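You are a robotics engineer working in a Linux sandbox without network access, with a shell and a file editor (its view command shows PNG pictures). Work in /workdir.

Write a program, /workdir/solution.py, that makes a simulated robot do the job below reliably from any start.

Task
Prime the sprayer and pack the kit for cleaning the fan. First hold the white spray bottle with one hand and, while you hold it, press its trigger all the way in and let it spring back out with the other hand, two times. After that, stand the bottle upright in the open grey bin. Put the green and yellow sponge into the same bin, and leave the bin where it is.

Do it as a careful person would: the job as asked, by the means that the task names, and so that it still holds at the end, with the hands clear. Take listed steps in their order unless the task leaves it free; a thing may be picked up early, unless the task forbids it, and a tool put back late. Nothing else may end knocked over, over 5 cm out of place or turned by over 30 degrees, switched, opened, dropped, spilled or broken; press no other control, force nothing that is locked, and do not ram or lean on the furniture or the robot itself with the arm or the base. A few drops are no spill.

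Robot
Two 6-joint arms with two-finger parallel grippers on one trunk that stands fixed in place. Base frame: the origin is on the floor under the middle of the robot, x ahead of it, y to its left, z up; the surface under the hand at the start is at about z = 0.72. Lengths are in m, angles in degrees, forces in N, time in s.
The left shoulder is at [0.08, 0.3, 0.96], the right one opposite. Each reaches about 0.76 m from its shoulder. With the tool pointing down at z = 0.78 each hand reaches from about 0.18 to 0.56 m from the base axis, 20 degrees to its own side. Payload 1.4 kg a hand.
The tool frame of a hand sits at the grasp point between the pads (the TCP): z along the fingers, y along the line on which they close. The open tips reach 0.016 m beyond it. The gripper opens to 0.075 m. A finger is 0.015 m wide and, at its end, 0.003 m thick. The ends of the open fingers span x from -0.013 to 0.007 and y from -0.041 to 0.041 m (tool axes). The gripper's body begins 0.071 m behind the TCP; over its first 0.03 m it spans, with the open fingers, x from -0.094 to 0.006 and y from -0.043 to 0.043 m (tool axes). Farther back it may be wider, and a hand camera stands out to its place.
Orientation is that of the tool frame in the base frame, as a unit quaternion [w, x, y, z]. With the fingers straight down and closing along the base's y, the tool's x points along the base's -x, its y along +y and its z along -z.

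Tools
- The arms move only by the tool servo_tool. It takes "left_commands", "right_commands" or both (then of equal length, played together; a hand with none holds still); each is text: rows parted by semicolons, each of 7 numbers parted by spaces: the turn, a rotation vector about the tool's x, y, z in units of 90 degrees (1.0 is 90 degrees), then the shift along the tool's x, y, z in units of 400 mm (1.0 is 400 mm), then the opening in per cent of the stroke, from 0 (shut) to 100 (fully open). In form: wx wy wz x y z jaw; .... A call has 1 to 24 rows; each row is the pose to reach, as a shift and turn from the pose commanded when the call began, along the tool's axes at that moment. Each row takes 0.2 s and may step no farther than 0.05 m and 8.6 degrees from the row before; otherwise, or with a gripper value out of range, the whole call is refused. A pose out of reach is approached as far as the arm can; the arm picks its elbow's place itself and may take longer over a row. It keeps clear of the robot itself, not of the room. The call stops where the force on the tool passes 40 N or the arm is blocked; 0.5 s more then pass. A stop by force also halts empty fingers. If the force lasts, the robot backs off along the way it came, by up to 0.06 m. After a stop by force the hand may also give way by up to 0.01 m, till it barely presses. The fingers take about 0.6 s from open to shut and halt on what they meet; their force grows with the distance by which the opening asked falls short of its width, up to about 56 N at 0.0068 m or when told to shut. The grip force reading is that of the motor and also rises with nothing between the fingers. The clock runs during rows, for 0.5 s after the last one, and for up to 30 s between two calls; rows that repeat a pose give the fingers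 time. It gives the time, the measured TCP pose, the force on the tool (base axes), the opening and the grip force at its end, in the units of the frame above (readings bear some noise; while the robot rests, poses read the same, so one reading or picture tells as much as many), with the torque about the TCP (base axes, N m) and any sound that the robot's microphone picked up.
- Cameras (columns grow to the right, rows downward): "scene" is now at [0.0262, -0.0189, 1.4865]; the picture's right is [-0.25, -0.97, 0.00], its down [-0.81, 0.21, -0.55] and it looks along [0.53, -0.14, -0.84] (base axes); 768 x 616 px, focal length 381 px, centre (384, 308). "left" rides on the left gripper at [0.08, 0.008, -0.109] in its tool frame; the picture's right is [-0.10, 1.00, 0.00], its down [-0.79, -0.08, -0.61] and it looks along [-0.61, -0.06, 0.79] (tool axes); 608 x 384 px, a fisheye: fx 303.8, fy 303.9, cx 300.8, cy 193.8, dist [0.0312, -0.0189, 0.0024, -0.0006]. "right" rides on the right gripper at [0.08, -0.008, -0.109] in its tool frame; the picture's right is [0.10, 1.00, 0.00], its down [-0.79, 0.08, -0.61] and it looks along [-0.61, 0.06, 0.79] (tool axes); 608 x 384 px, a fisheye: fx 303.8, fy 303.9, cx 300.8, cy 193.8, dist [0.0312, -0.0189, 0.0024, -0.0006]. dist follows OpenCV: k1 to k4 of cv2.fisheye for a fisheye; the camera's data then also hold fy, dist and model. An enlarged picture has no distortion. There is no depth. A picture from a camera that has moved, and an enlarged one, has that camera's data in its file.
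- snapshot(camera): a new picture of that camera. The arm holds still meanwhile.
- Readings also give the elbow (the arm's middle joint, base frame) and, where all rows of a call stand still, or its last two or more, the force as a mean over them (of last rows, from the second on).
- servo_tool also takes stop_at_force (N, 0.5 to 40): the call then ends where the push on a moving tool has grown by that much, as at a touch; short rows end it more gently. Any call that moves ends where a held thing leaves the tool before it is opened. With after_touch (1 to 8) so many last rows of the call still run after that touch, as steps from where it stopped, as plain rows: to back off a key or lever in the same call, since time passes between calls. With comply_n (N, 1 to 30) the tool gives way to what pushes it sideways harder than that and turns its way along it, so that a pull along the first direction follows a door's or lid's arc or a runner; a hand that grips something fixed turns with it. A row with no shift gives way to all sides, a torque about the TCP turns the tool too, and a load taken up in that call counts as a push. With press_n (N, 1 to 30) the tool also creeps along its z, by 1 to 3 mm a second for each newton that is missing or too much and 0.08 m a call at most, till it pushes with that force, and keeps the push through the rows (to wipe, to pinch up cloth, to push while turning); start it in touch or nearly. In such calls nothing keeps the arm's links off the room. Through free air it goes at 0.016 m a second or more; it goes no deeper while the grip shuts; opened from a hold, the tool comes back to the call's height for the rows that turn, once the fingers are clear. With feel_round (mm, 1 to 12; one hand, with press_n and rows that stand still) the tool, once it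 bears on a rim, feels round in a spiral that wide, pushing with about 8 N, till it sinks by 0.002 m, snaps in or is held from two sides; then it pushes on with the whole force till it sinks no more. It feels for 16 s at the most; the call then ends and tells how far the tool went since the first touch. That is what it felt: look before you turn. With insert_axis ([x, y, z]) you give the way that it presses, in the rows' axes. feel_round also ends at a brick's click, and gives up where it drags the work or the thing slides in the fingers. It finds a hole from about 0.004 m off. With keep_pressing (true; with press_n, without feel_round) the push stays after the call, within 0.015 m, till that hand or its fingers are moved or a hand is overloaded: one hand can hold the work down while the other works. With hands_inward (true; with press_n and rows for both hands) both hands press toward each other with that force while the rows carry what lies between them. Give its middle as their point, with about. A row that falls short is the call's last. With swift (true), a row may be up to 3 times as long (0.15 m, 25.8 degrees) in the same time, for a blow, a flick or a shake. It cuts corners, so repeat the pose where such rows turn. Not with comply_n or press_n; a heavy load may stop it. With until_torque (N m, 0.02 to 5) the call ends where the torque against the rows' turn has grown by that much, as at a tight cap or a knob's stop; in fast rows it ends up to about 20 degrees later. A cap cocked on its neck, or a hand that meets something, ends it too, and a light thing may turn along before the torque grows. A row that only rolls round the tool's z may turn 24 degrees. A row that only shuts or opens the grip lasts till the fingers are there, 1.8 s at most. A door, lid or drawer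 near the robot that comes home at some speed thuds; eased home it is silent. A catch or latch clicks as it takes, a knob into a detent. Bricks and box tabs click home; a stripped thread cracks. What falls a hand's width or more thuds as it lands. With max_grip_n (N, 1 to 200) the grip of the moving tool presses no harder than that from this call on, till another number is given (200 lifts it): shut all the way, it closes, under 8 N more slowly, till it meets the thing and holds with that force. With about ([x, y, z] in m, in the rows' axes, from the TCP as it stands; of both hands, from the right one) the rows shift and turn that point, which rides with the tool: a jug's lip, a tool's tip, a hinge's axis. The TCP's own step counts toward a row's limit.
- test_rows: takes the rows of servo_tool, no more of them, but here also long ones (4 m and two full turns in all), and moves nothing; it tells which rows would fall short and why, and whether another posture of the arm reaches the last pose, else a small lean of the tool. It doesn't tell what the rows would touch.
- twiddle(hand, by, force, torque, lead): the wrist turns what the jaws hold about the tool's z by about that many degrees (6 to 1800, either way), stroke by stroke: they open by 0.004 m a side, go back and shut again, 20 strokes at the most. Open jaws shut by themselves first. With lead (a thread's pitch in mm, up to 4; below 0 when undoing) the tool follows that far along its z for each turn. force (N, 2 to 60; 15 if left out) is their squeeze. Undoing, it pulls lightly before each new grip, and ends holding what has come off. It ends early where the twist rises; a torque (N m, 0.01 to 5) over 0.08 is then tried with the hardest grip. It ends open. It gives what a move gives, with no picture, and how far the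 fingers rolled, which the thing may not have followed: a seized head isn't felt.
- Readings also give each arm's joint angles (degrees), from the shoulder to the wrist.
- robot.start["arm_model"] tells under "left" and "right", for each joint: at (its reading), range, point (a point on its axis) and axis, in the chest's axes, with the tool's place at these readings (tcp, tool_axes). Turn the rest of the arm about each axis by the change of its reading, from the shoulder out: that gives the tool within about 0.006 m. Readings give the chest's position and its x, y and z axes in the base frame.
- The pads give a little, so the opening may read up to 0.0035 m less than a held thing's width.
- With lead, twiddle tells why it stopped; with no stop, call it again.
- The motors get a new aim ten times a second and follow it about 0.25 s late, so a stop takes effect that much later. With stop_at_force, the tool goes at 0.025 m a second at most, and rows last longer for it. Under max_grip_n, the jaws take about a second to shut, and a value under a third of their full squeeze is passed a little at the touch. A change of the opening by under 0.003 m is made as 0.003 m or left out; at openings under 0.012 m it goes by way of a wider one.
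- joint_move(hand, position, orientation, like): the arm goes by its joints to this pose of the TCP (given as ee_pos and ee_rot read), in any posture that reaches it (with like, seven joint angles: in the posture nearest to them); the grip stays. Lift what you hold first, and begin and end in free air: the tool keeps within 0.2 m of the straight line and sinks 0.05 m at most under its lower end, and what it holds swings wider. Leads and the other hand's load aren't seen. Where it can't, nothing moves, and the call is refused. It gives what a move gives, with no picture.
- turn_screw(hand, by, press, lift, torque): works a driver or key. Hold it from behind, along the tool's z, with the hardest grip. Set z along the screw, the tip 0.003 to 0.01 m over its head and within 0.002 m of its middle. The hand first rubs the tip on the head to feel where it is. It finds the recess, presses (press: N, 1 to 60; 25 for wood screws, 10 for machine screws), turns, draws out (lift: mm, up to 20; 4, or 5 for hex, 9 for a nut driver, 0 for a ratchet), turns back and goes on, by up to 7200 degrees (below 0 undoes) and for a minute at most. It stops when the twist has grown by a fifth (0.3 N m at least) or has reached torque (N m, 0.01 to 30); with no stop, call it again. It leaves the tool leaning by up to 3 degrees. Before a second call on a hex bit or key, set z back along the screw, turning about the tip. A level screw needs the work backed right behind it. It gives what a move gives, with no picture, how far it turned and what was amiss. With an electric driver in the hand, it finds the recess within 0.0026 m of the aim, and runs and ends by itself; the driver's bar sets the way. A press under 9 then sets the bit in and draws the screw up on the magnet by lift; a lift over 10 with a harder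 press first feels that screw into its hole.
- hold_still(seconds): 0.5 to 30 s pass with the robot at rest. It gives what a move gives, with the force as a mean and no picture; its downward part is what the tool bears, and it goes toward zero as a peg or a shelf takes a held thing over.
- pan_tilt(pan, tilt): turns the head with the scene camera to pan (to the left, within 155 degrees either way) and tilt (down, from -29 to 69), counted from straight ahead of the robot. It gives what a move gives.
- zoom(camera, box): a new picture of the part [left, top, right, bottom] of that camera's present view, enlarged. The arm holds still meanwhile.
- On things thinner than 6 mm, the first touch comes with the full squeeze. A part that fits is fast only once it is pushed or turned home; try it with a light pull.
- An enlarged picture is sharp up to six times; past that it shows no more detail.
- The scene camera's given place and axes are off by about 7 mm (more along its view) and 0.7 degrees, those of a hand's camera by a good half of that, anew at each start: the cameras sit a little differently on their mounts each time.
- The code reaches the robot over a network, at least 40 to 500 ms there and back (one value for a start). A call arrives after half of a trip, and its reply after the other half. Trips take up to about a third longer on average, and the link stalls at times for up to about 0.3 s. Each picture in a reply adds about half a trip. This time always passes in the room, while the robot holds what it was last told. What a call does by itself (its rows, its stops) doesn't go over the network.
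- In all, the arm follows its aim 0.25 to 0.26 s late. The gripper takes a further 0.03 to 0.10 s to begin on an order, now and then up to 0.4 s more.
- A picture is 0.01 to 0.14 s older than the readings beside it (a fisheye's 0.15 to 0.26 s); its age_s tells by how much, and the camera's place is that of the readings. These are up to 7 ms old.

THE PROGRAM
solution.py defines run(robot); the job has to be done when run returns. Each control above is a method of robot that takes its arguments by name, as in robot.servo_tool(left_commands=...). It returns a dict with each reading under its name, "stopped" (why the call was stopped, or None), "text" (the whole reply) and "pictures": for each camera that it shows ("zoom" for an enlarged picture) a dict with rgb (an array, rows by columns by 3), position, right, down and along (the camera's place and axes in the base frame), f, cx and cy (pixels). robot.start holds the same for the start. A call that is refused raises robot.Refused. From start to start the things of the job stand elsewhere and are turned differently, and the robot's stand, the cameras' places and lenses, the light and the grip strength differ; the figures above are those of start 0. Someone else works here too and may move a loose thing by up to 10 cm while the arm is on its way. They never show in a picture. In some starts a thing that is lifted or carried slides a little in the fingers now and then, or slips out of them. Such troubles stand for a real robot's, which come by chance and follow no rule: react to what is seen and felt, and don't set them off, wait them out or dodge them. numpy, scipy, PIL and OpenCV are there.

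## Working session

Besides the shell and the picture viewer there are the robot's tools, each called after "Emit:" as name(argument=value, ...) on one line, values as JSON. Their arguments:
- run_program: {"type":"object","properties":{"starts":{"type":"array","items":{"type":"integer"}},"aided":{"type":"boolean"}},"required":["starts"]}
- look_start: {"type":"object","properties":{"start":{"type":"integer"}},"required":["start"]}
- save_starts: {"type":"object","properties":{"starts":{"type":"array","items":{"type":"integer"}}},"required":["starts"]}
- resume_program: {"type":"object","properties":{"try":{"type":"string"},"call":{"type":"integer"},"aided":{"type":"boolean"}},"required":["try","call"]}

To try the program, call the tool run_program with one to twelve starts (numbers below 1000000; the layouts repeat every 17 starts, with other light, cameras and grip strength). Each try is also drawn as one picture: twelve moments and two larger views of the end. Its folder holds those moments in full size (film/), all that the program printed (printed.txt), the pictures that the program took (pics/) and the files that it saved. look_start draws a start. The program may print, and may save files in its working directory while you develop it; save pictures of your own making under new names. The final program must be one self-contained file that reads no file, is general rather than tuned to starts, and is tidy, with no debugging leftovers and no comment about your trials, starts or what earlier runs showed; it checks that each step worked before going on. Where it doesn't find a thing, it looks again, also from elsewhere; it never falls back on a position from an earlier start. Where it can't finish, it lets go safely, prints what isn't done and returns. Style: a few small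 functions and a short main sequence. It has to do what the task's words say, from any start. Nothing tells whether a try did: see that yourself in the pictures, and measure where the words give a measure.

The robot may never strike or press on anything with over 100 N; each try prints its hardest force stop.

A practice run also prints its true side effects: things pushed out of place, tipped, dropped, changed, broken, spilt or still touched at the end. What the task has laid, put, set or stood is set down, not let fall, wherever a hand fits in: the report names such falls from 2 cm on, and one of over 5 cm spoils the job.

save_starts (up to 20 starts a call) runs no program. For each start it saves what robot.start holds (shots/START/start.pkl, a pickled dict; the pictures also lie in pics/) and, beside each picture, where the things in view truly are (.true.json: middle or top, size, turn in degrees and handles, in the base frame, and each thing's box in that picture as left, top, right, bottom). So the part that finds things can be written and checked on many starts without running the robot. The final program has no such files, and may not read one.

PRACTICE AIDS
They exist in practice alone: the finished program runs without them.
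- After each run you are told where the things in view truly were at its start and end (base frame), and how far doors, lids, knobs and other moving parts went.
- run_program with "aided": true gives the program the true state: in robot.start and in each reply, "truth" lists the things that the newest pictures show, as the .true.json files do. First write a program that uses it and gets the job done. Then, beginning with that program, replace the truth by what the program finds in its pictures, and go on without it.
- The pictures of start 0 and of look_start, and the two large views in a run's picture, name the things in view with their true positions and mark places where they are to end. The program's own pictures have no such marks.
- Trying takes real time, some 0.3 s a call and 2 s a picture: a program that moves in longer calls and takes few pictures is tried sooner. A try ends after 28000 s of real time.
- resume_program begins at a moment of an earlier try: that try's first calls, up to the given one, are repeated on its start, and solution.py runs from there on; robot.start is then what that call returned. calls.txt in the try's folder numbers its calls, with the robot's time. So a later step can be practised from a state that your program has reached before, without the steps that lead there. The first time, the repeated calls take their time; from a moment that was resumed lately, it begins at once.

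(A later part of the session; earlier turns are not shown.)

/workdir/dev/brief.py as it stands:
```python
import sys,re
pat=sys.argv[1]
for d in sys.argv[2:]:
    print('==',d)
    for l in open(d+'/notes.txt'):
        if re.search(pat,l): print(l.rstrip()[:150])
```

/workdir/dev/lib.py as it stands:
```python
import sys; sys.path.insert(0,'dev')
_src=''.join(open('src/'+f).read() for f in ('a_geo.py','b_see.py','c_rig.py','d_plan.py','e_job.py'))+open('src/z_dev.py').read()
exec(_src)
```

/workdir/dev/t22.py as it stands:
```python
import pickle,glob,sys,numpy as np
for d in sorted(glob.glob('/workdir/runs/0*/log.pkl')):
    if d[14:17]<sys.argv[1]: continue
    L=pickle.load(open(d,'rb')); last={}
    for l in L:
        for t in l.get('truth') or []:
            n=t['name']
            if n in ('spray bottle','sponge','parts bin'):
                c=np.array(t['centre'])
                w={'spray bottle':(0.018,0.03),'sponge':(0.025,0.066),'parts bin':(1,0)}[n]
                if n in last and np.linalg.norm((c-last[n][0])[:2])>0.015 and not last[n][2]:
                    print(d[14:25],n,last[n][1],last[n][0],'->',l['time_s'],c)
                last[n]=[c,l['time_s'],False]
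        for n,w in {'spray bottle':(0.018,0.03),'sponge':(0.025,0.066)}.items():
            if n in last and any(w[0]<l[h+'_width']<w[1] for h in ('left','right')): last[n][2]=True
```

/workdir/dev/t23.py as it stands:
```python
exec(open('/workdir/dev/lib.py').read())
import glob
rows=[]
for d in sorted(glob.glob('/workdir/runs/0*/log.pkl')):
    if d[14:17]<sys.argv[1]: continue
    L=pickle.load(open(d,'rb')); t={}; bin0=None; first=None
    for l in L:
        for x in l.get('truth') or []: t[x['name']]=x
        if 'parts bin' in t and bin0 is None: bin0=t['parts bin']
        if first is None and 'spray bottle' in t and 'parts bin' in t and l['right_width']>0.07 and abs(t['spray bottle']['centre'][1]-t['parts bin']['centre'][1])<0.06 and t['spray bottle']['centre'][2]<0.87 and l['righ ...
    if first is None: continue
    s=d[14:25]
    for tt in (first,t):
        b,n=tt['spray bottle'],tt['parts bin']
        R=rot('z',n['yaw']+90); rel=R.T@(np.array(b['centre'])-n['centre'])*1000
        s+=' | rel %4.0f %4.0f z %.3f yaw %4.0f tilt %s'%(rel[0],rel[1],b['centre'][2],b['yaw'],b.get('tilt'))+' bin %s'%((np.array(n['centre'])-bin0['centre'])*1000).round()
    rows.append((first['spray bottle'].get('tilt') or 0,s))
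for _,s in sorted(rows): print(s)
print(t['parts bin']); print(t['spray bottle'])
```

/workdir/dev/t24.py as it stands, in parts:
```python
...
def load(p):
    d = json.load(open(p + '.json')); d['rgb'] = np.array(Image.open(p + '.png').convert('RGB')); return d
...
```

Emit:
run_program(starts=[52,53,54,55,56,57,58,59,60,61,62,63], aided=true)

```text
start 52: the program ran to its end; ended at 253 s after 135 calls; force stops 0; side effects: none; picture: runs/035_start52/film.png
truly, at the start (base frame, m): spray bottle middle [0.55, 0.149, 0.855], turned 161.0 degrees; spray bottle trigger middle [0.585, 0.137, 0.945], turned to -0.0 degrees (shut 0.0, open 20.0); parts bin middle [0.549, -0.29, 0.784], turned -90.0 degrees; sponge middle [0.524, -0.109, 0.736]
truly, at the end (base frame, m): spray bottle middle [0.581, -0.278, 0.86], turned -4.0 degrees; spray bottle trigger middle [0.545, -0.276, 0.95], turned to -0.0 degrees (shut 0.0, open 20.0); parts bin middle [0.55, -0.29, 0.783], turned -90.0 degrees; sponge middle [0.485, -0.289, 0.743]
truly, parts that move: spray bottle trigger turns from 0 (shut) to 20 (open) degrees: -0 at the start, -0 to 20 on the way, -0 at the end; fan rotor turns from 0 (shut) to 360 (open) degrees: 0 at the start, 0 to 0 on the way, 0 at the end; light switch rocker turns from -7 (shut) to 7 (open) degrees: 7 at the start, 7 to 7 on the way, 7 at the end
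Done: the sprayer is primed and stands in the bin with the sponge.

start 53: the program ran to its end; ended at 283 s after 154 calls; force stops 0; side effects: none; picture: runs/035_start53/film.png
truly, at the start (base frame, m): spray bottle middle [0.37, 0.361, 0.855], turned 100.0 degrees; spray bottle trigger middle [0.377, 0.324, 0.945], turned to -0.0 degrees (shut 0.0, open 20.0); parts bin middle [0.399, -0.14, 0.784], turned -90.0 degrees; sponge middle [0.31, 0.106, 0.736]; pivot nut middle [0.6, 0.221, 0.723], turned -70.0 degrees; pivot bolt middle [0.583, 0.189, 0.725], turned -93.0 degrees; speed knob middle [0.576, 0.15, 0.737], turned -50.0 degrees; swing cord toggle middle [0.661, -0.1, 0.725], turned -98.0 degrees; cross-head screwdriver middle [0.725, -0.044, 0.733], turned 93.0 degrees; mains cord middle [0.7, -0.079, 0.732]; front guard middle [0.793, 0.229, 0.93], turned 18.0 degrees; fan rotor middle [0.815, 0.228, 0.899], turned to 0.0 degrees (shut 0.0, open 360.0)
truly, at the end (base frame, m): spray bottle middle [0.451, -0.126, 0.862], turned -180.0 degrees; spray bottle trigger middle [0.481, -0.127, 0.955], turned to -0.0 degrees (shut 0.0, open 20.0); parts bin middle [0.4, -0.14, 0.783], turned -90.0 degrees; sponge middle [0.348, -0.143, 0.741]
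truly, parts that move: spray bottle trigger turns from 0 (shut) to 20 (open) degrees: -0 at the start, -0 to 20 on the way, -0 at the end; fan rotor turns from 0 (shut) to 360 (open) degrees: 0 at the start, 0 to 0 on the way, 0 at the end
Done: the sprayer is primed and stands in the bin with the sponge.

start 54: the program ran to its end; ended at 240 s after 138 calls; force stops 0; side effects: none; picture: runs/035_start54/film.png
truly, at the start (base frame, m): spray bottle middle [0.57, 0.006, 0.855], turned -83.0 degrees; spray bottle trigger middle [0.565, 0.043, 0.945], turned to -0.0 degrees (shut 0.0, open 20.0); parts bin middle [0.549, -0.34, 0.784], turned -90.0 degrees; sponge middle [0.471, -0.113, 0.736]; speed knob middle [0.726, -0.05, 0.737], turned -50.0 degrees
truly, at the end (base frame, m): spray bottle middle [0.595, -0.345, 0.859], turned -179.0 degrees; spray bottle trigger middle [0.632, -0.344, 0.949], turned to -0.0 degrees (shut 0.0, open 20.0); parts bin middle [0.55, -0.341, 0.782], turned -90.0 degrees; sponge middle [0.492, -0.338, 0.74]
truly, parts that move: spray bottle trigger turns from 0 (shut) to 20 (open) degrees: -0 at the start, -0 to 20 on the way, -0 at the end; fan rotor turns from 0 (shut) to 360 (open) degrees: 0 at the start, 0 to 0 on the way, 0 at the end; light switch rocker turns from -7 (shut) to 7 (open) degrees: 7 at the start, 7 to 7 on the way, 7 at the end; clamp screw turns from 0 (shut) to 1440 (open) degrees: 720 at the start, 720 to 720 on the way, 720 at the end
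Done: the sprayer is primed and stands in the bin with the sponge.

start 55: the program ran to its end; ended at 242 s after 138 calls; force stops 0; side effects: none; picture: runs/035_start55/film.png
truly, at the start (base frame, m): spray bottle middle [0.463, 0.221, 0.855], turned 86.0 degrees; spray bottle trigger middle [0.46, 0.184, 0.945], turned to -0.0 degrees (shut 0.0, open 20.0); parts bin middle [0.449, -0.24, 0.784], turned -90.0 degrees; sponge middle [0.361, 0.074, 0.736]; swing cord toggle middle [0.711, -0.2, 0.725], turned -98.0 degrees; cross-head screwdriver middle [0.775, -0.144, 0.733], turned 93.0 degrees; mains cord middle [0.75, -0.179, 0.732]; pivot nut middle [0.65, 0.121, 0.723], turned -70.0 degrees; pivot bolt middle [0.633, 0.089, 0.725], turned -93.0 degrees; speed knob middle [0.626, 0.05, 0.737], turned -50.0 degrees
truly, at the end (base frame, m): spray bottle middle [0.467, -0.22, 0.862], turned -4.0 degrees; spray bottle trigger middle [0.431, -0.221, 0.952], turned to -0.0 degrees (shut 0.0, open 20.0); parts bin middle [0.433, -0.233, 0.785], turned -92.0 degrees; sponge middle [0.372, -0.203, 0.744]
truly, parts that move: spray bottle trigger turns from 0 (shut) to 20 (open) degrees: -0 at the start, -0 to 20 on the way, -0 at the end; fan rotor turns from 0 (shut) to 360 (open) degrees: 0 at the start, 0 to 0 on the way, 0 at the end; clamp screw turns from 0 (shut) to 1440 (open) degrees: 720 at the start, 720 to 720 on the way, 720 at the end
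Done: the sprayer is primed and stands in the bin with the sponge.

start 56: the program ran to its end; ended at 323 s after 211 calls; force stops 0; side effects: none; picture: runs/035_start56/film.png
truly, at the start (base frame, m): spray bottle middle [0.567, 0.289, 0.855], turned 27.0 degrees; spray bottle trigger middle [0.534, 0.272, 0.945], turned to -0.0 degrees (shut 0.0, open 20.0); parts bin middle [0.599, -0.19, 0.784], turned -90.0 degrees; sponge middle [0.502, 0.03, 0.736]
truly, at the end (base frame, m): spray bottle middle [0.63, -0.202, 0.861], turned 1.0 degrees; spray bottle trigger middle [0.594, -0.206, 0.951], turned to -0.0 degrees (shut 0.0, open 20.0); parts bin middle [0.6, -0.19, 0.785], turned -89.0 degrees; sponge middle [0.534, -0.192, 0.748]
truly, parts that move: spray bottle trigger turns from 0 (shut) to 20 (open) degrees: -0 at the start, -0 to 20 on the way, -0 at the end; clamp screw turns from 0 (shut) to 1440 (open) degrees: 720 at the start, 720 to 720 on the way, 720 at the end
Done: the sprayer is primed and stands in the bin with the sponge.

start 57: the program ran to its end; ended at 212 s after 133 calls; force stops 0; side effects: none; picture: runs/035_start57/film.png
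truly, at the start (base frame, m): spray bottle middle [0.323, 0.23, 0.855], turned 14.0 degrees; spray bottle trigger middle [0.287, 0.221, 0.945], turned to -0.0 degrees (shut 0.0, open 20.0); parts bin middle [0.449, -0.24, 0.784], turned -90.0 degrees; sponge middle [0.459, 0.088, 0.736]; pivot nut middle [0.65, 0.121, 0.723], turned -70.0 degrees; pivot bolt middle [0.633, 0.089, 0.725], turned -93.0 degrees; swing cord toggle middle [0.711, -0.2, 0.725], turned -98.0 degrees; speed knob middle [0.626, 0.05, 0.737], turned -50.0 degrees; cross-head screwdriver middle [0.775, -0.144, 0.733], turned 93.0 degrees; mains cord middle [0.75, -0.179, 0.732]
truly, at the end (base frame, m): spray bottle middle [0.483, -0.234, 0.859], turned 1.0 degrees; spray bottle trigger middle [0.446, -0.234, 0.949], turned to -0.0 degrees (shut 0.0, open 20.0); parts bin middle [0.447, -0.239, 0.782], turned -90.0 degrees; sponge middle [0.385, -0.226, 0.74]
truly, parts that move: spray bottle trigger turns from 0 (shut) to 20 (open) degrees: -0 at the start, -0 to 20 on the way, -0 at the end; fan rotor turns from 0 (shut) to 360 (open) degrees: 0 at the start, 0 to 0 on the way, 0 at the end; clamp screw turns from 0 (shut) to 1440 (open) degrees: 720 at the start, 720 to 720 on the way, 720 at the end
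Done: the sprayer is primed and stands in the bin with the sponge.

start 58: the program ran to its end; ended at 360 s after 186 calls; force stops 0; side effects: none; picture: runs/035_start58/film.png
truly, at the start (base frame, m): spray bottle middle [0.547, 0.263, 0.855], turned 46.0 degrees; spray bottle trigger middle [0.522, 0.237, 0.945], turned to -0.0 degrees (shut 0.0, open 20.0); parts bin middle [0.549, -0.14, 0.784], turned -90.0 degrees; sponge middle [0.545, 0.121, 0.736]; pivot bolt middle [0.733, 0.189, 0.725], turned -93.0 degrees; speed knob middle [0.726, 0.15, 0.737], turned -50.0 degrees
truly, at the end (base frame, m): spray bottle middle [0.584, -0.156, 0.859], turned 4.0 degrees; spray bottle trigger middle [0.548, -0.159, 0.949], turned to -0.0 degrees (shut 0.0, open 20.0); parts bin middle [0.549, -0.143, 0.782], turned -88.0 degrees; sponge middle [0.488, -0.14, 0.741]
truly, parts that move: spray bottle trigger turns from 0 (shut) to 20 (open) degrees: -0 at the start, -0 to 20 on the way, -0 at the end; fan rotor turns from 0 (shut) to 360 (open) degrees: 0 at the start, 0 to 0 on the way, 0 at the end
Done: the sprayer is primed and stands in the bin with the sponge.

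start 59: the program ran to its end; ended at 300 s after 166 calls; force stops 0; side effects: none; picture: runs/035_start59/film.png
truly, at the start (base frame, m): spray bottle middle [0.511, 0.343, 0.855], turned 68.0 degrees; spray bottle trigger middle [0.497, 0.309, 0.945], turned to -0.0 degrees (shut 0.0, open 20.0); parts bin middle [0.449, -0.19, 0.784], turned -90.0 degrees; sponge middle [0.352, 0.034, 0.736]; swing cord toggle middle [0.711, -0.15, 0.725], turned -98.0 degrees; pivot bolt middle [0.633, 0.139, 0.725], turned -93.0 degrees; pivot nut middle [0.65, 0.171, 0.723], turned -70.0 degrees; speed knob middle [0.626, 0.1, 0.737], turned -50.0 degrees; cross-head screwdriver middle [0.775, -0.094, 0.733], turned 93.0 degrees; mains cord middle [0.75, -0.129, 0.732]
truly, at the end (base frame, m): spray bottle middle [0.496, -0.175, 0.862], turned -178.0 degrees; spray bottle trigger middle [0.526, -0.175, 0.954], turned to -0.0 degrees (shut 0.0, open 20.0); parts bin middle [0.449, -0.19, 0.783], turned -90.0 degrees; sponge middle [0.395, -0.187, 0.74]
truly, parts that move: spray bottle trigger turns from 0 (shut) to 20 (open) degrees: -0 at the start, -0 to 20 on the way, -0 at the end; fan rotor turns from 0 (shut) to 360 (open) degrees: 0 at the start, 0 to 0 on the way, 0 at the end; clamp screw turns from 0 (shut) to 1440 (open) degrees: 720 at the start, 720 to 720 on the way, 720 at the end
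Done: the sprayer is primed and stands in the bin with the sponge.

start 60: the program ran to its end; ended at 302 s after 161 calls; force stops 0; side effects: none; picture: runs/035_start60/film.png
truly, at the start (base frame, m): spray bottle middle [0.382, 0.317, 0.855], turned -71.0 degrees; spray bottle trigger middle [0.37, 0.352, 0.945], turned to -0.0 degrees (shut 0.0, open 20.0); parts bin middle [0.449, -0.14, 0.784], turned -90.0 degrees; sponge middle [0.37, 0.018, 0.736]; pivot nut middle [0.65, 0.221, 0.723], turned -70.0 degrees; pivot bolt middle [0.633, 0.189, 0.725], turned -93.0 degrees; speed knob middle [0.626, 0.15, 0.737], turned -50.0 degrees; front guard middle [0.843, 0.229, 0.93], turned 18.0 degrees; fan rotor middle [0.865, 0.228, 0.899], turned to 0.0 degrees (shut 0.0, open 360.0); cross-head screwdriver middle [0.775, -0.044, 0.733], turned 93.0 degrees
truly, at the end (base frame, m): spray bottle middle [0.477, -0.135, 0.859], turned 3.0 degrees; spray bottle trigger middle [0.441, -0.138, 0.949], turned to -0.0 degrees (shut 0.0, open 20.0); parts bin middle [0.444, -0.136, 0.782], turned -90.0 degrees; sponge middle [0.38, -0.131, 0.741]
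truly, parts that move: spray bottle trigger turns from 0 (shut) to 20 (open) degrees: -0 at the start, -0 to 20 on the way, -0 at the end; fan rotor turns from 0 (shut) to 360 (open) degrees: 0 at the start, 0 to 0 on the way, 0 at the end; clamp screw turns from 0 (shut) to 1440 (open) degrees: 720 at the start, 720 to 720 on the way, 720 at the end
Done: the sprayer is primed and stands in the bin with the sponge.

start 61: the program ran to its end; ended at 281 s after 171 calls; force stops 0; side effects: none; picture: runs/035_start61/film.png
truly, at the start (base frame, m): spray bottle middle [0.49, 0.332, 0.855], turned 47.0 degrees; spray bottle trigger middle [0.465, 0.305, 0.945], turned to -0.0 degrees (shut 0.0, open 20.0); parts bin middle [0.549, -0.19, 0.784], turned -90.0 degrees; sponge middle [0.491, 0.002, 0.736]
truly, at the end (base frame, m): spray bottle middle [0.583, -0.197, 0.859], turned -1.0 degrees; spray bottle trigger middle [0.546, -0.197, 0.95], turned to -0.0 degrees (shut 0.0, open 20.0); parts bin middle [0.549, -0.191, 0.783], turned -89.0 degrees; sponge middle [0.485, -0.193, 0.741]
truly, parts that move: spray bottle trigger turns from 0 (shut) to 20 (open) degrees: -0 at the start, -0 to 20 on the way, -0 at the end; fan rotor turns from 0 (shut) to 360 (open) degrees: 0 at the start, 0 to 0 on the way, 0 at the end; clamp screw turns from 0 (shut) to 1440 (open) degrees: 720 at the start, 720 to 720 on the way, 720 at the end
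Done: the sprayer is primed and stands in the bin with the sponge.

start 62: the program ran to its end; ended at 303 s after 187 calls; force stops 0; side effects: none; picture: runs/035_start62/film.png
truly, at the start (base frame, m): spray bottle middle [0.59, 0.284, 0.855], turned 135.0 degrees; spray bottle trigger middle [0.616, 0.259, 0.945], turned to -0.0 degrees (shut 0.0, open 20.0); parts bin middle [0.499, -0.24, 0.784], turned -90.0 degrees; sponge middle [0.457, -0.015, 0.736]; pivot nut middle [0.7, 0.121, 0.723], turned -70.0 degrees; pivot bolt middle [0.683, 0.089, 0.725], turned -93.0 degrees; swing cord toggle middle [0.761, -0.2, 0.725], turned -98.0 degrees; speed knob middle [0.676, 0.05, 0.737], turned -50.0 degrees; cross-head screwdriver middle [0.825, -0.144, 0.733], turned 93.0 degrees; mains cord middle [0.8, -0.179, 0.732]
truly, at the end (base frame, m): spray bottle middle [0.541, -0.219, 0.86], turned -179.0 degrees; spray bottle trigger middle [0.575, -0.219, 0.952], turned to -0.0 degrees (shut 0.0, open 20.0); parts bin middle [0.5, -0.24, 0.783], turned -90.0 degrees; sponge middle [0.442, -0.237, 0.74]
truly, parts that move: spray bottle trigger turns from 0 (shut) to 20 (open) degrees: -0 at the start, -0 to 20 on the way, -0 at the end; fan rotor turns from 0 (shut) to 360 (open) degrees: 0 at the start, 0 to 0 on the way, 0 at the end; clamp screw turns from 0 (shut) to 1440 (open) degrees: 720 at the start, 720 to 720 on the way, 720 at the end
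Done: the sprayer is primed and stands in the bin with the sponge.

start 63: the program ran to its end; ended at 263 s after 163 calls; force stops 0; side effects: none; picture: runs/035_start63/film.png
truly, at the start (base frame, m): spray bottle middle [0.489, 0.132, 0.855], turned -107.0 degrees; spray bottle trigger middle [0.499, 0.168, 0.945], turned to -0.0 degrees (shut 0.0, open 20.0); parts bin middle [0.499, -0.24, 0.784], turned -90.0 degrees; sponge middle [0.42, -0.036, 0.736]; pivot nut middle [0.7, 0.121, 0.723], turned -70.0 degrees; pivot bolt middle [0.683, 0.089, 0.725], turned -93.0 degrees; speed knob middle [0.676, 0.05, 0.737], turned -50.0 degrees; cross-head screwdriver middle [0.825, -0.144, 0.733], turned 93.0 degrees; mains cord middle [0.8, -0.179, 0.732]
truly, at the end (base frame, m): spray bottle middle [0.528, -0.235, 0.859], turned 0.0 degrees; spray bottle trigger middle [0.491, -0.235, 0.949], turned to -0.0 degrees (shut 0.0, open 20.0); parts bin middle [0.496, -0.235, 0.782], turned -90.0 degrees; sponge middle [0.431, -0.226, 0.746]
truly, parts that move: spray bottle trigger turns from 0 (shut) to 20 (open) degrees: -0 at the start, -0 to 20 on the way, -0 at the end; fan rotor turns from 0 (shut) to 360 (open) degrees: 0 at the start, 0 to 0 on the way, 0 at the end
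Done: the sprayer is primed and stands in the bin with the sponge.
```

```bash
cd /workdir && python dev/brief.py 'FAKE|TROUBLE|RESYNC|CLING|check bin' runs/035_* | cut -c1-130; python dev/t23.py 035 | head -12; python dev/t22.py 035
```

```text
== runs/035_start52
 10.8 FAKE bottle really lies [-52. -11.] off, turned -0
 25.6 TROUBLE the bottle is not where it was
146.8 check bin [-2. 14.  0.] [0. 0. 3.] 0.68
167.8 FAKE sponge really lies [ -7. -64.] off, turned -0
178.2 TROUBLE the sponge is not where it was
== runs/035_start53
 10.7 FAKE bottle really lies [-32.  -2.] off, turned 11
119.4 check bin [-1.  1.  0.] [ 0.  0. -0.] 0.87
140.9 FAKE sponge really lies [-84. -32.] off, turned 0
153.5 TROUBLE the sponge is not where it was
== runs/035_start54
 10.2 FAKE bottle really lies [ 93. -22.] off, turned -0
 25.8 TROUBLE the bottle is not where it was
128.8 check bin [4. 1. 0.] [0. 0. 3.] 0.56
146.9 FAKE sponge really lies [-10. -30.] off, turned 14
171.2 TROUBLE the sponge may have been moved
== runs/035_start55
 10.5 FAKE bottle really lies [-19. -54.] off, turned 0
 24.9 TROUBLE the bottle is not where it was
139.1 check bin [ 0. -1.  0.] [0. 0. 0.] 0.83
158.1 FAKE sponge really lies [-53.  59.] off, turned -20
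175.1 TROUBLE the sponge is not where it was
== runs/035_start56
 10.2 FAKE bottle really lies [ 69. -11.] off, turned 0
 17.0 TROUBLE the bottle is not where it was
142.7 check bin [ 1. -1.  0.] [ 0.  0. -0.] 0.87
193.0 FAKE sponge really lies [-19. -39.] off, turned 24
202.1 TROUBLE the sponge is not where it was
== runs/035_start57
 10.1 FAKE bottle really lies [-58. -50.] off, turned 13
 20.8 TROUBLE the bottle is not where it was
119.4 check bin [-1. -0.  0.] [0. 0. 0.] 0.84
138.1 FAKE sponge really lies [ 18. -82.] off, turned 24
147.4 TROUBLE the sponge is not where it was
== runs/035_start58
 11.2 FAKE bottle really lies [ 37. -17.] off, turned 0
 21.8 TROUBLE the bottle is not where it was
 93.5 TROUBLE the bottle may have been moved
175.8 check bin [-1.  9.  0.] [0. 0. 3.] 0.85
197.5 FAKE sponge really lies [ 7. 46.] off, turned 20
219.0 TROUBLE the sponge may have been moved
== runs/035_start59
 10.9 FAKE bottle really lies [21. 23.] off, turned -2
 23.7 TROUBLE the bottle is not where it was
137.1 check bin [ 0. -0.  0.] [ 0.  0. -0.] 0.86
158.1 FAKE sponge really lies [-74. -40.] off, turned 13
173.0 TROUBLE the sponge is not where it was
== runs/035_start60
 11.1 FAKE bottle really lies [-65.  25.] off, turned -0
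 25.1 TROUBLE the bottle is not where it was
138.9 check bin [ 2. -4.  0.] [0. 0. 4.] 0.84
160.6 FAKE sponge really lies [-53. -42.] off, turned -0
170.8 TROUBLE the sponge is not where it was
== runs/035_start61
 10.4 FAKE bottle really lies [-12.  24.] off, turned 3
 24.8 TROUBLE the bottle may have been moved
131.4 check bin [1. 1. 0.] [0. 0. 0.] 0.87
150.3 FAKE sponge really lies [ 38. -50.] off, turned 0
159.5 TROUBLE the sponge is not where it was
== runs/035_start62
 10.4 FAKE bottle really lies [  5. -82.] off, turned -0
 20.1 TROUBLE the bottle is not where it was
 44.8 TROUBLE the bottle may have been moved
103.7 TROUBLE the bottle may have been moved
130.5 TROUBLE the right arm cannot go that way
205.9 check bin [ 1. -0.  0.] [0. 0. 0.] 0.84
225.2 FAKE sponge really lies [-67.  64.] off, turned -0
238.5 TROUBLE the sponge is not where it was
== runs/035_start63
 10.1 FAKE bottle really lies [  1. -31.] off, turned 7
 21.2 TROUBLE the bottle is not where it was
129.0 check bin [  2. -13.   0.] [0. 0. 6.] 0.80
146.7 FAKE sponge really lies [-93.  31.] off, turned 21
146.7 TROUBLE no hand can take the sponge where it is
035_start52 | rel   31   12 z 0.860 yaw   -4 tilt 0 bin [ 1.  0. -1.] | rel   31   12 z 0.860 yaw   -4 tilt 0 bin [ 1.  0. -1.]
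035_start56 | rel    3   -4 z 0.859 yaw    2 tilt 0 bin [ 0.  0. -1.] | rel   30  -13 z 0.861 yaw    1 tilt 2 bin [1. 0. 1.]
035_start54 | rel   34   -4 z 0.860 yaw -177 tilt 1 bin [ 1.  0. -1.] | rel   45   -4 z 0.859 yaw -179 tilt 0 bin [ 1. -1. -2.]
035_start57 | rel   35    5 z 0.860 yaw    0 tilt 1 bin [ 1.  0. -1.] | rel   36    5 z 0.859 yaw    1 tilt 0 bin [-2.  1. -2.]
035_start58 | rel   35  -15 z 0.860 yaw    3 tilt 1 bin [ 1.  0. -1.] | rel   35  -14 z 0.859 yaw    4 tilt 0 bin [ 0. -3. -2.]
035_start60 | rel   30    1 z 0.860 yaw    2 tilt 1 bin [ 1.  0. -1.] | rel   33    1 z 0.859 yaw    3 tilt 0 bin [-5.  4. -2.]
035_start61 | rel   33   -6 z 0.859 yaw   -1 tilt 1 bin [ 1.  0. -1.] | rel   34   -7 z 0.859 yaw   -1 tilt 0 bin [ 0. -1. -1.]
035_start63 | rel   25    0 z 0.860 yaw    0 tilt 1 bin [ 1.  0. -1.] | rel   32    0 z 0.859 yaw    0 tilt 0 bin [-3.  5. -2.]
035_start55 | rel   27   16 z 0.862 yaw   -2 tilt 2 bin [1. 0. 1.] | rel   34   14 z 0.862 yaw   -4 tilt 2 bin [-16.   7.   1.]
035_start62 | rel   41   21 z 0.860 yaw -180 tilt 2 bin [ 1.  0. -1.] | rel   41   21 z 0.860 yaw -179 tilt 2 bin [ 1.  0. -1.]
035_start53 | rel   52   13 z 0.862 yaw -180 tilt 4 bin [ 1.  0. -1.] | rel   51   14 z 0.862 yaw -180 tilt 4 bin [ 1.  0. -1.]
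035_start59 | rel   45   16 z 0.863 yaw -179 tilt 4 bin [ 0.  1. -1.] | rel   47   15 z 0.862 yaw -178 tilt 4 bin [ 0.  0. -1.]
```

```bash
cd /workdir && sed -n '/FAKE sponge/,$p' runs/035_start55/notes.txt | cut -c1-170; echo; sed -n '1,/check bin/p' runs/035_start62/notes.txt | grep -vE 'pinch|holder|trigger|truth bottle' | cut -c1-170; cat dev/t21.py; python dev/t21.py 031
```

```text
158.1 FAKE sponge really lies [-53.  59.] off, turned -20
158.1 final grip sponge inf pitch 53
158.1 relay sponge left pitch 55 twist 0 [0.421 0.02 ] -150
175.1 sight left sponge [-49.  47.   2.] [  0.6  -0.7 -17.9] 0.99 vs truth [-1. -5.  2.] 3
175.1 TROUBLE the sponge is not where it was
187.1 locate bottle [ 0.482 -0.225] 178 0.83 vs truth [-1. -1. -7.] -0
187.1 locate sponge [0.357 0.081] 65 0.97 vs truth [-4.  7. -0.] 1
187.1 locate bin [ 0.446 -0.233] 1 0.73 vs truth [-4.  7.  0.] -0
187.1 final grip sponge 0.000 pitch 53
196.1 mount right [-3.   0.2  0.9] 0.95
196.1 sight right sponge [ 2. 11. 10.] [-1.1 -1.1  4.2] 0.98 vs truth [-3. 18. 10.] 5
197.9 sight right sponge [ 0. -0. -3.] [-0.8 -1.5  0.2] 0.98 vs truth [-3. 18.  7.] 5
202.2 close right [0.357 0.093 0.751] err [-1.  1.  1.] lead 4 w 0.0745 0.1
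205.2 shut right [0.36  0.096 0.751] err [1. 4. 1.] lead 5 w 0.0581 2.5
205.2       truth sponge [0.359, 0.076, 0.736] 0.752 tilt None yaw -115 trig -0.0
213.6 carried right [ 0.386 -0.219  0.823] err [-0.  1.  3.] lead 4 w 0.0547 3.7
213.6       truth sponge [0.379, -0.222, 0.811] 0.829 tilt None yaw 175 trig -0.0
219.0 down right [ 0.386 -0.222  0.75 ] err [-0. -2.  1.] lead 4 w 0.0549 4.1
219.0       truth sponge [0.378, -0.224, 0.741] 0.76 tilt None yaw 174 trig -0.0
220.4 eased right [ 0.384 -0.222  0.752] err [-2. -1. -6.] lead 4 w 0.0547 4.6
220.4       truth sponge [0.377, -0.224, 0.742] 0.76 tilt None yaw 175 trig -0.0
222.2 opened right [ 0.382 -0.223  0.752] err [-4. -3. -7.] lead 6 w 0.0749 0.1
222.2       truth sponge [0.373, -0.219, 0.742] 0.76 tilt None yaw 172 trig -0.0
225.2 risen right [ 0.377 -0.223  0.795] err [ 2. -2. -4.] lead 3 w 0.0749 0.0
225.2       truth sponge [0.37, -0.22, 0.743] 0.76 tilt None yaw 177 trig -0.0
233.6 open right [ 0.374 -0.222  0.794] err [-0. -2. -5.] lead 2 w 0.0751 0.1
233.6       truth sponge [0.371, -0.207, 0.744] 0.761 tilt None yaw 163 trig -0.0
240.6 locate bottle [ 0.471 -0.222] 176 0.82 vs truth [-1. -1. -7.] -0
240.6 locate sponge [ 0.384 -0.207] 163 0.60 vs truth [12. -4. -8.] 3
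240.6 locate bin [ 0.43  -0.225] -2 0.70 vs truth [-3.  8.  0.] 0

  5.2 mount left [-2.5 -4.6  0.6] 0.95
 10.4 mount right [-6.5 -0.2 -1. ] 0.93
 10.4 locate bottle [0.568 0.293] -45 0.78 vs truth [-18.   5.   0.] -0
 10.4 locate sponge [ 0.44  -0.009] 167 0.97 vs truth [-17.   6.  -0.] 0
 10.4 locate bin [ 0.486 -0.232] 1 0.85 vs truth [-13.   8.   0.] 1
 10.4 FAKE bottle really lies [  5. -82.] off, turned -0
 10.4 final grip bottle inf pitch 30
 10.4 relay bottle left pitch 45 twist 0 [0.402 0.117] 15
 20.1 sight left bottle [ 47. -92.   3.] [-0.4 -2.2  1.9] 0.90 vs truth [24. -5.  3.] 2
 20.1 TROUBLE the bottle is not where it was
 26.7 locate bottle [0.568 0.293] -45 0.78 vs truth [-18.   5.   0.] -0
 26.7 locate sponge [ 0.441 -0.009] 167 0.97 vs truth [-16.   6.   0.] 0
 26.7 locate bin [ 0.486 -0.232] 1 0.85 vs truth [-13.   8.  -0.] 1
 26.7 final grip bottle inf pitch 30
 26.7 relay bottle left pitch 45 twist 0 [0.402 0.117] 15
 35.4 sight left bottle [40. -8.  1.] [ 0.6 -2.4  2.1] 0.90 vs truth [23. -3.  1.] 2
 37.6 sight left bottle [-5.  0.  0.] [ 0.6 -2.6  0.3] 0.91 vs truth [18. -3.  2.] 2
 44.8 close left [0.605 0.284 0.976] err [ 1. -0.  1.] lead 5 w 0.075 0.1
 44.8 TROUBLE the bottle may have been moved
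 52.6 locate bottle [0.568 0.293] -45 0.78 vs truth [-18.   5.   0.] -0
 52.6 locate sponge [ 0.441 -0.009] 167 0.97 vs truth [-16.   6.   0.] 0
 52.6 locate bin [ 0.485 -0.23 ] 1 0.85 vs truth [-14.  10.   0.] 1
 52.6 final grip bottle inf pitch 30
 52.6 relay bottle left pitch 30 twist 0 [0.402 0.117] 15
 61.8 sight left bottle [41. -8.  1.] [ 0.6 -2.5  1.9] 0.90 vs truth [23. -3.  1.] 2
 64.0 sight left bottle [-6.  1.  1.] [ 0.6 -2.6  0.9] 0.91 vs truth [17. -2.  2.] 3
 70.0 close left [0.603 0.286 0.974] err [ 1.  1. -1.] lead 3 w 0.075 0.1
 71.7 shut left [0.601 0.282 0.974] err [-2. -3. -1.] lead 6 w 0.0239 55.5
 77.3 carried left [0.437 0.111 1.009] err [1. 2. 9.] lead 42 w 0.0239 56.8
 80.6 down left [0.434 0.109 0.974] err [-2. -0.  3.] lead 4 w 0.0239 56.5
 82.1 open left [0.434 0.11  0.974] err [-1.  1. -0.] lead 1 w 0.0747 0.1
 88.6 locate bottle [0.402 0.121] 14 0.62 vs truth [-15.   6.   0.] -0
 88.6 locate sponge [ 0.44  -0.009] 167 0.97 vs truth [-17.   6.   0.] 0
 88.6 locate bin [ 0.486 -0.232] 1 0.85 vs truth [-13.   8.   0.] 1
 88.6 final grip bottle 0.058 pitch 45
 94.7 mount right [-7.   1.3  0. ] 0.94
 94.7 sight right bottle [ 31.   7. -10.] [-0.2 -0.5  2.2] 0.92 vs truth [ 15.  12. -10.] 2
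 96.6 sight right bottle [ 1. -1.  3.] [-0.3 -0.5 -0.7] 0.89 vs truth [16. 12. -7.] 1
103.7 close right [0.433 0.127 0.966] err [-1.  1. -0.] lead 5 w 0.075 0.1
103.7 TROUBLE the bottle may have been moved
113.5 locate bottle [0.402 0.121] 14 0.62 vs truth [-16.   6.   0.] -0
113.5 locate sponge [ 0.441 -0.009] 167 0.97 vs truth [-16.   6.   0.] 0
113.5 locate bin [ 0.486 -0.232] 1 0.85 vs truth [-13.   8.   0.] 1
113.5 final grip bottle 0.070 pitch 40
119.6 sight right bottle [ 31.   8. -10.] [-0.5 -0.7  1.9] 0.92 vs truth [ 15.  14. -10.] 1
121.6 sight right bottle [ 2. -1.  3.] [-0.2 -0.5 -0.2] 0.89 vs truth [17. 13. -8.] 1
128.7 close right [0.434 0.128 0.965] err [-0.  1. -0.] lead 5 w 0.075 0.0
130.5 shut right [0.437 0.124 0.966] err [ 2. -3.  1.] lead 6 w 0.0239 55.7
130.5 TROUBLE the right arm cannot go that way
133.9 down right [0.436 0.123 0.965] err [ 1. -4.  4.] lead 6 w 0.0239 56.4
135.4 open right [0.434 0.124 0.963] err [-0. -3. -3.] lead 4 w 0.075 0.0
145.3 locate bottle [0.401 0.125] 14 0.63 vs truth [-16.   6.   0.] -0
145.3 locate sponge [ 0.441 -0.009] 167 0.97 vs truth [-16.   6.   0.] 0
145.3 locate bin [ 0.486 -0.232] 1 0.85 vs truth [-13.   8.   0.] 1
145.3 final grip bottle 0.071 pitch 30
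151.4 sight right bottle [ 31.   7. -11.] [-0.3 -0.5  1.8] 0.92 vs truth [ 14.  13. -11.] 2
153.4 sight right bottle [2. 1. 4.] [-0.1 -0.8 -0.7] 0.88 vs truth [16. 14. -7.] 1
160.5 close right [0.434 0.133 0.967] err [0. 1. 1.] lead 4 w 0.075 0.0
162.3 shut right [0.436 0.126 0.967] err [ 3. -6.  1.] lead 9 w 0.0239 56.1
169.8 carried right [ 0.587 -0.049  0.988] err [ 0. -0. -3.] lead 67 w 0.0239 55.7
169.8 prime at [ 0.584 -0.049  0.735] 75 [-38.  44. 102. -56.  23.  -0.]
176.7 sight left bottle [  2. -18.  19.] [-1.2  3.8 -1.5] 0.86 vs truth [12.  1. 14.] -1
178.5 sight left bottle [-1.  2. -1.] [-1.8  0.1 -1.4] 0.84 vs truth [11.  3. 13.] -2
182.6 close left [ 0.583 -0.051  0.95 ] err [-2. -1.  1.] lead 5 w 0.0747 0.1
205.9 check bin [ 1. -0.  0.] [0. 0. 0.] 0.84
exec(open('/workdir/dev/lib.py').read())
import glob,re
num=lambda s:np.array([float(x) for x in re.findall(r'-?\d+\.?\d*',s)])
br=lambda l:[num(x) for x in re.findall(r'\[([^\]]*)\]',l)]
rows=[]
for d in sorted(glob.glob('/workdir/runs/0*/notes.txt')):
    if d[14:17]<sys.argv[1]: continue
    N=open(d).read().splitlines()
    # last sponge stow
    idx=[i for i,l in enumerate(N) if 'carried right' in l and i+1<len(N) and 'truth sponge' in N[i+1] and br(l)[0][2]>0.785]
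    ib=[i for i,l in enumerate(N) if 'open right' in l and i+1<len(N) and 'truth bottle' in N[i+1]]
    if not idx or not ib: continue
    i=idx[-1]; ib=ib[-1]
    sg=[l for l in N[:i] if 'sight right sponge' in l][-2:]
    shift=br(sg[0])[0]+br(sg[1])[0]
    b=[l for l in N[:i] if 'locate bin' in l][-1]; be=br(b)[1]; binp=br(b)[0]
    e=(np.array(br(N[i+1])[0])-br(N[i])[0])*1000
    lb=[l for l in N[:i] if 'locate bottle' in l][-1]
    sb=(br(N[ib])[0][:2]-br(lb)[0])*1000
    sb0=(br(N[ib-2])[0][:2]-br(lb)[0])*1000
    dn=[k for k in range(i,len(N)) if 'down right' in N[k]][0]
    ideal=-(e[:2]+be[:2])
    bx=(br(lb)[0][0]-binp[0])*1000
    print(d[14:25],'ideal',ideal.round(),'pick',shift,'bottle',sb0.round(),'binerr',be[:2],'| bottle x %.0f'%bx,'down',br(N[dn])[1],'z %.3f'%br(N[dn+1])[0][2], re.findall(r'\] (\S+) tilt',N[dn+1])[0], 'rel',((br(N[dn+1])[0][:2]-binp)*1000+be[:2]).round())
    rows.append(np.r_[ideal,shift[:2],sb0])
R=np.array(rows)
for n,p in (('pick',R[:,2:4]),('bottle',R[:,4:6]),('mean',(R[:,2:4]+R[:,4:6])/2),('none',0*R[:,:2])):
    r=p-R[:,:2]; print(n,r.mean(0).round(1),r.std(0).round(1),np.abs(r-r.mean(0)).max(0).round())
031_start19 ideal [13. -5.] pick [ 22.  -6. -11.] bottle [24. -3.] binerr [-13.  -1.] | bottle x 47 down [ 1. -1.  1.] z 0.740 0.757 rel [-50.   0.]
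031_start24 ideal [10. -9.] pick [ 17. -19. -17.] bottle [10.  0.] binerr [-8.  4.] | bottle x 46 down [7. 3. 7.] z 0.749 0.782 rel [-49.  -5.]
031_start25 ideal [2. 3.] pick [  7.  -2. -15.] bottle [10. -1.] binerr [-2. -8.] | bottle x 43 down [3. 1. 4.] z 0.741 0.759 rel [-53.  -2.]
032_start21 ideal [6. 2.] pick [ 0. 17.  9.] bottle [6. 2.] binerr [-1.  1.] | bottle x 46 down [2. 0. 3.] z 0.741 0.759 rel [-64.  16.]
032_start29 ideal [-24.  -0.] pick [-22.   1.  -4.] bottle [-10.  16.] binerr [24. -1.] | bottle x 46 down [4. 1. 6.] z 0.741 0.756 rel [-54.   3.]
032_start30 ideal [1. 4.] pick [-5. 14.  3.] bottle [-4. 17.] binerr [ 2. -4.] | bottle x 34 down [4. 0. 5.] z 0.742 0.759 rel [-65.  12.]
032_start31 ideal [ 1. -9.] pick [  2. -11. -10.] bottle [ 8. -5.] binerr [-0.  6.] | bottle x 42 down [3. 1. 3.] z 0.740 0.757 rel [-58.  -1.]
032_start32 ideal [-4.  3.] pick [-6.  4. -3.] bottle [-2. 15.] binerr [ 5. -3.] | bottle x 44 down [-1.  1.  3.] z 0.741 0.757 rel [-63.   3.]
032_start33 ideal [-0. -4.] pick [ 10. -10.  -7.] bottle [8. 3.] binerr [-2.  3.] | bottle x 49 down [1. 0. 1.] z 0.743 0.766 rel [-49.  -3.]
032_start34 ideal [1. 5.] pick [ 2. 14. -2.] bottle [ 7. 11.] binerr [ 4. -5.] | bottle x 39 down [ 3. -0.  5.] z 0.741 0.757 rel [-57.  11.]
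032_start35 ideal [-5. -7.] pick [-7. -8. -4.] bottle [-3. -6.] binerr [5. 6.] | bottle x 45 down [0. 1. 1.] z 0.742 0.76 rel [-62.  -0.]
032_start36 ideal [ 5. -4.] pick [ 10.  -8. -12.] bottle [13.  0.] binerr [-6. -2.] | bottle x 47 down [ 1. -0.  2.] z 0.741 0.757 rel [-54.  -3.]
032_start37 ideal [3. 8.] pick [ 1. 13. -5.] bottle [ 6. 28.] binerr [-5. -7.] | bottle x 36 down [ 2. -0.  6.] z 0.740 0.757 rel [-63.   8.]
032_start38 ideal [ 7. -2.] pick [ 1. 20.  8.] bottle [18. -7.] binerr [-2.  5.] | bottle x 36 down [ 1. -1.  4.] z 0.741 0.76 rel [-66.  21.]
032_start39 ideal [-10.   6.] pick [-12.   4.  -9.] bottle [-3. 24.] binerr [10. -8.] | bottle x 29 down [5. 2. 3.] z 0.744 0.771 rel [-60.   3.]
035_start52 ideal [6. 5.] pick [ 2.  3. -4.] bottle [1. 2.] binerr [-3. -6.] | bottle x 44 down [1. 1. 2.] z 0.742 0.761 rel [-65.   1.]
035_start53 ideal [-6. -9.] pick [  1. -14. -12.] bottle [10. -9.] binerr [2. 3.] | bottle x 46 down [2. 1. 4.] z 0.741 0.758 rel [-50.  -2.]
035_start54 ideal [-2.  7.] pick [ 1. 10. -5.] bottle [-1. 29.] binerr [ 2. -7.] | bottle x 42 down [ 5. -0.  7.] z 0.741 0.761 rel [-54.   3.]
035_start55 ideal [11. -4.] pick [ 2. 11.  7.] bottle [ 7. -4.] binerr [-4.  7.] | bottle x 36 down [-0. -2.  1.] z 0.741 0.76 rel [-72.  16.]
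035_start56 ideal [ 5. -2.] pick [  3.  -7. -10.] bottle [13. 21.] binerr [-2.  0.] | bottle x 36 down [3. 1. 7.] z 0.745 0.767 rel [-63.  -2.]
035_start57 ideal [ 6. -1.] pick [5. 7. 1.] bottle [7. 2.] binerr [-4.  2.] | bottle x 44 down [-0.  1.  2.] z 0.741 0.758 rel [-62.  10.]
035_start58 ideal [ 10. -17.] pick [ 12. -23. -18.] bottle [ 9. -6.] binerr [-8. 11.] | bottle x 46 down [1. 1. 5.] z 0.743 0.766 rel [-58.  -4.]
035_start59 ideal [10. -8.] pick [ 14. -12. -17.] bottle [ 17. -13.] binerr [-6.  3.] | bottle x 44 down [6. 1. 6.] z 0.740 0.757 rel [-50.  -2.]
035_start60 ideal [ 2. 14.] pick [-1. 22. 13.] bottle [ 5. 23.] binerr [-3. -5.] | bottle x 38 down [0. 1. 2.] z 0.742 0.761 rel [-65.   8.]
035_start61 ideal [-1.  1.] pick [-3. -4. -7.] bottle [-6.  7.] binerr [ 1. -4.] | bottle x 48 down [-0.  1.  4.] z 0.741 0.76 rel [-62.  -2.]
035_start62 ideal [ 15. -11.] pick [19. -9. -7.] bottle [ 31. -11.] binerr [-14.  10.] | bottle x 41 down [2. 0. 1.] z 0.741 0.758 rel [-57.   3.]
035_start63 ideal [ 12. -15.] pick [ 0. -8. -3.] bottle [16.  1.] binerr [-9. 14.] | bottle x 32 down [8. 2. 6.] z 0.744 0.762 rel [-65.  11.]
pick [0.  1.8] [5.3 7.6] [12. 20.]
bottle [4.6 6.9] [6.  8.2] [11. 16.]
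mean [2.3 4.3] [4.9 5.2] [9. 9.]
none [-2.7  1.8] [8.  7.2] [27. 16.]
```

```bash
cd /workdir && cat > dev/t26.py <<'EOF'
import glob, os, json, sys, numpy as np, cv2
ims = []
for run in sorted(glob.glob('runs/035_*')):
    c = []
    for p in sorted(glob.glob(run + '/pics/*_right.json')):
        j = json.load(open(p)); c.append((p, j['position']))
    c = c[-6:]
    print(run, [(os.path.basename(p)[:3], np.round(q, 2).tolist()) for p, q in c][:2])
    ims.append(cv2.resize(cv2.imread(c[0][0][:-5] + '.png'), (456, 288)))
cv2.imwrite('tmp/m.png', np.vstack([np.hstack(ims[k:k + 3]) for k in range(0, 12, 3)]))
EOF
python dev/t26.py
```

```text
runs/035_start52 [('141', [0.36, -0.3, 0.85]), ('145', [0.36, -0.3, 0.78])]
runs/035_start53 [('165', [0.22, -0.16, 0.85]), ('167', [0.22, -0.16, 0.78])]
runs/035_start54 [('141', [0.36, -0.35, 0.86]), ('146', [0.37, -0.35, 0.79])]
runs/035_start55 [('144', [0.26, -0.23, 0.86]), ('147', [0.26, -0.23, 0.79])]
runs/035_start56 [('224', [0.4, -0.2, 0.84]), ('229', [0.41, -0.2, 0.78])]
runs/035_start57 [('139', [0.26, -0.24, 0.87]), ('142', [0.26, -0.24, 0.8])]
runs/035_start58 [('197', [0.36, -0.16, 0.84]), ('201', [0.36, -0.16, 0.77])]
runs/035_start59 [('175', [0.26, -0.21, 0.83]), ('179', [0.27, -0.21, 0.77])]
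runs/035_start60 [('171', [0.25, -0.13, 0.87]), ('174', [0.25, -0.13, 0.79])]
runs/035_start61 [('182', [0.36, -0.2, 0.85]), ('185', [0.36, -0.2, 0.78])]
runs/035_start62 [('197', [0.31, -0.25, 0.85]), ('201', [0.31, -0.25, 0.78])]
runs/035_start63 [('170', [0.3, -0.24, 0.85]), ('173', [0.31, -0.24, 0.78])]
```

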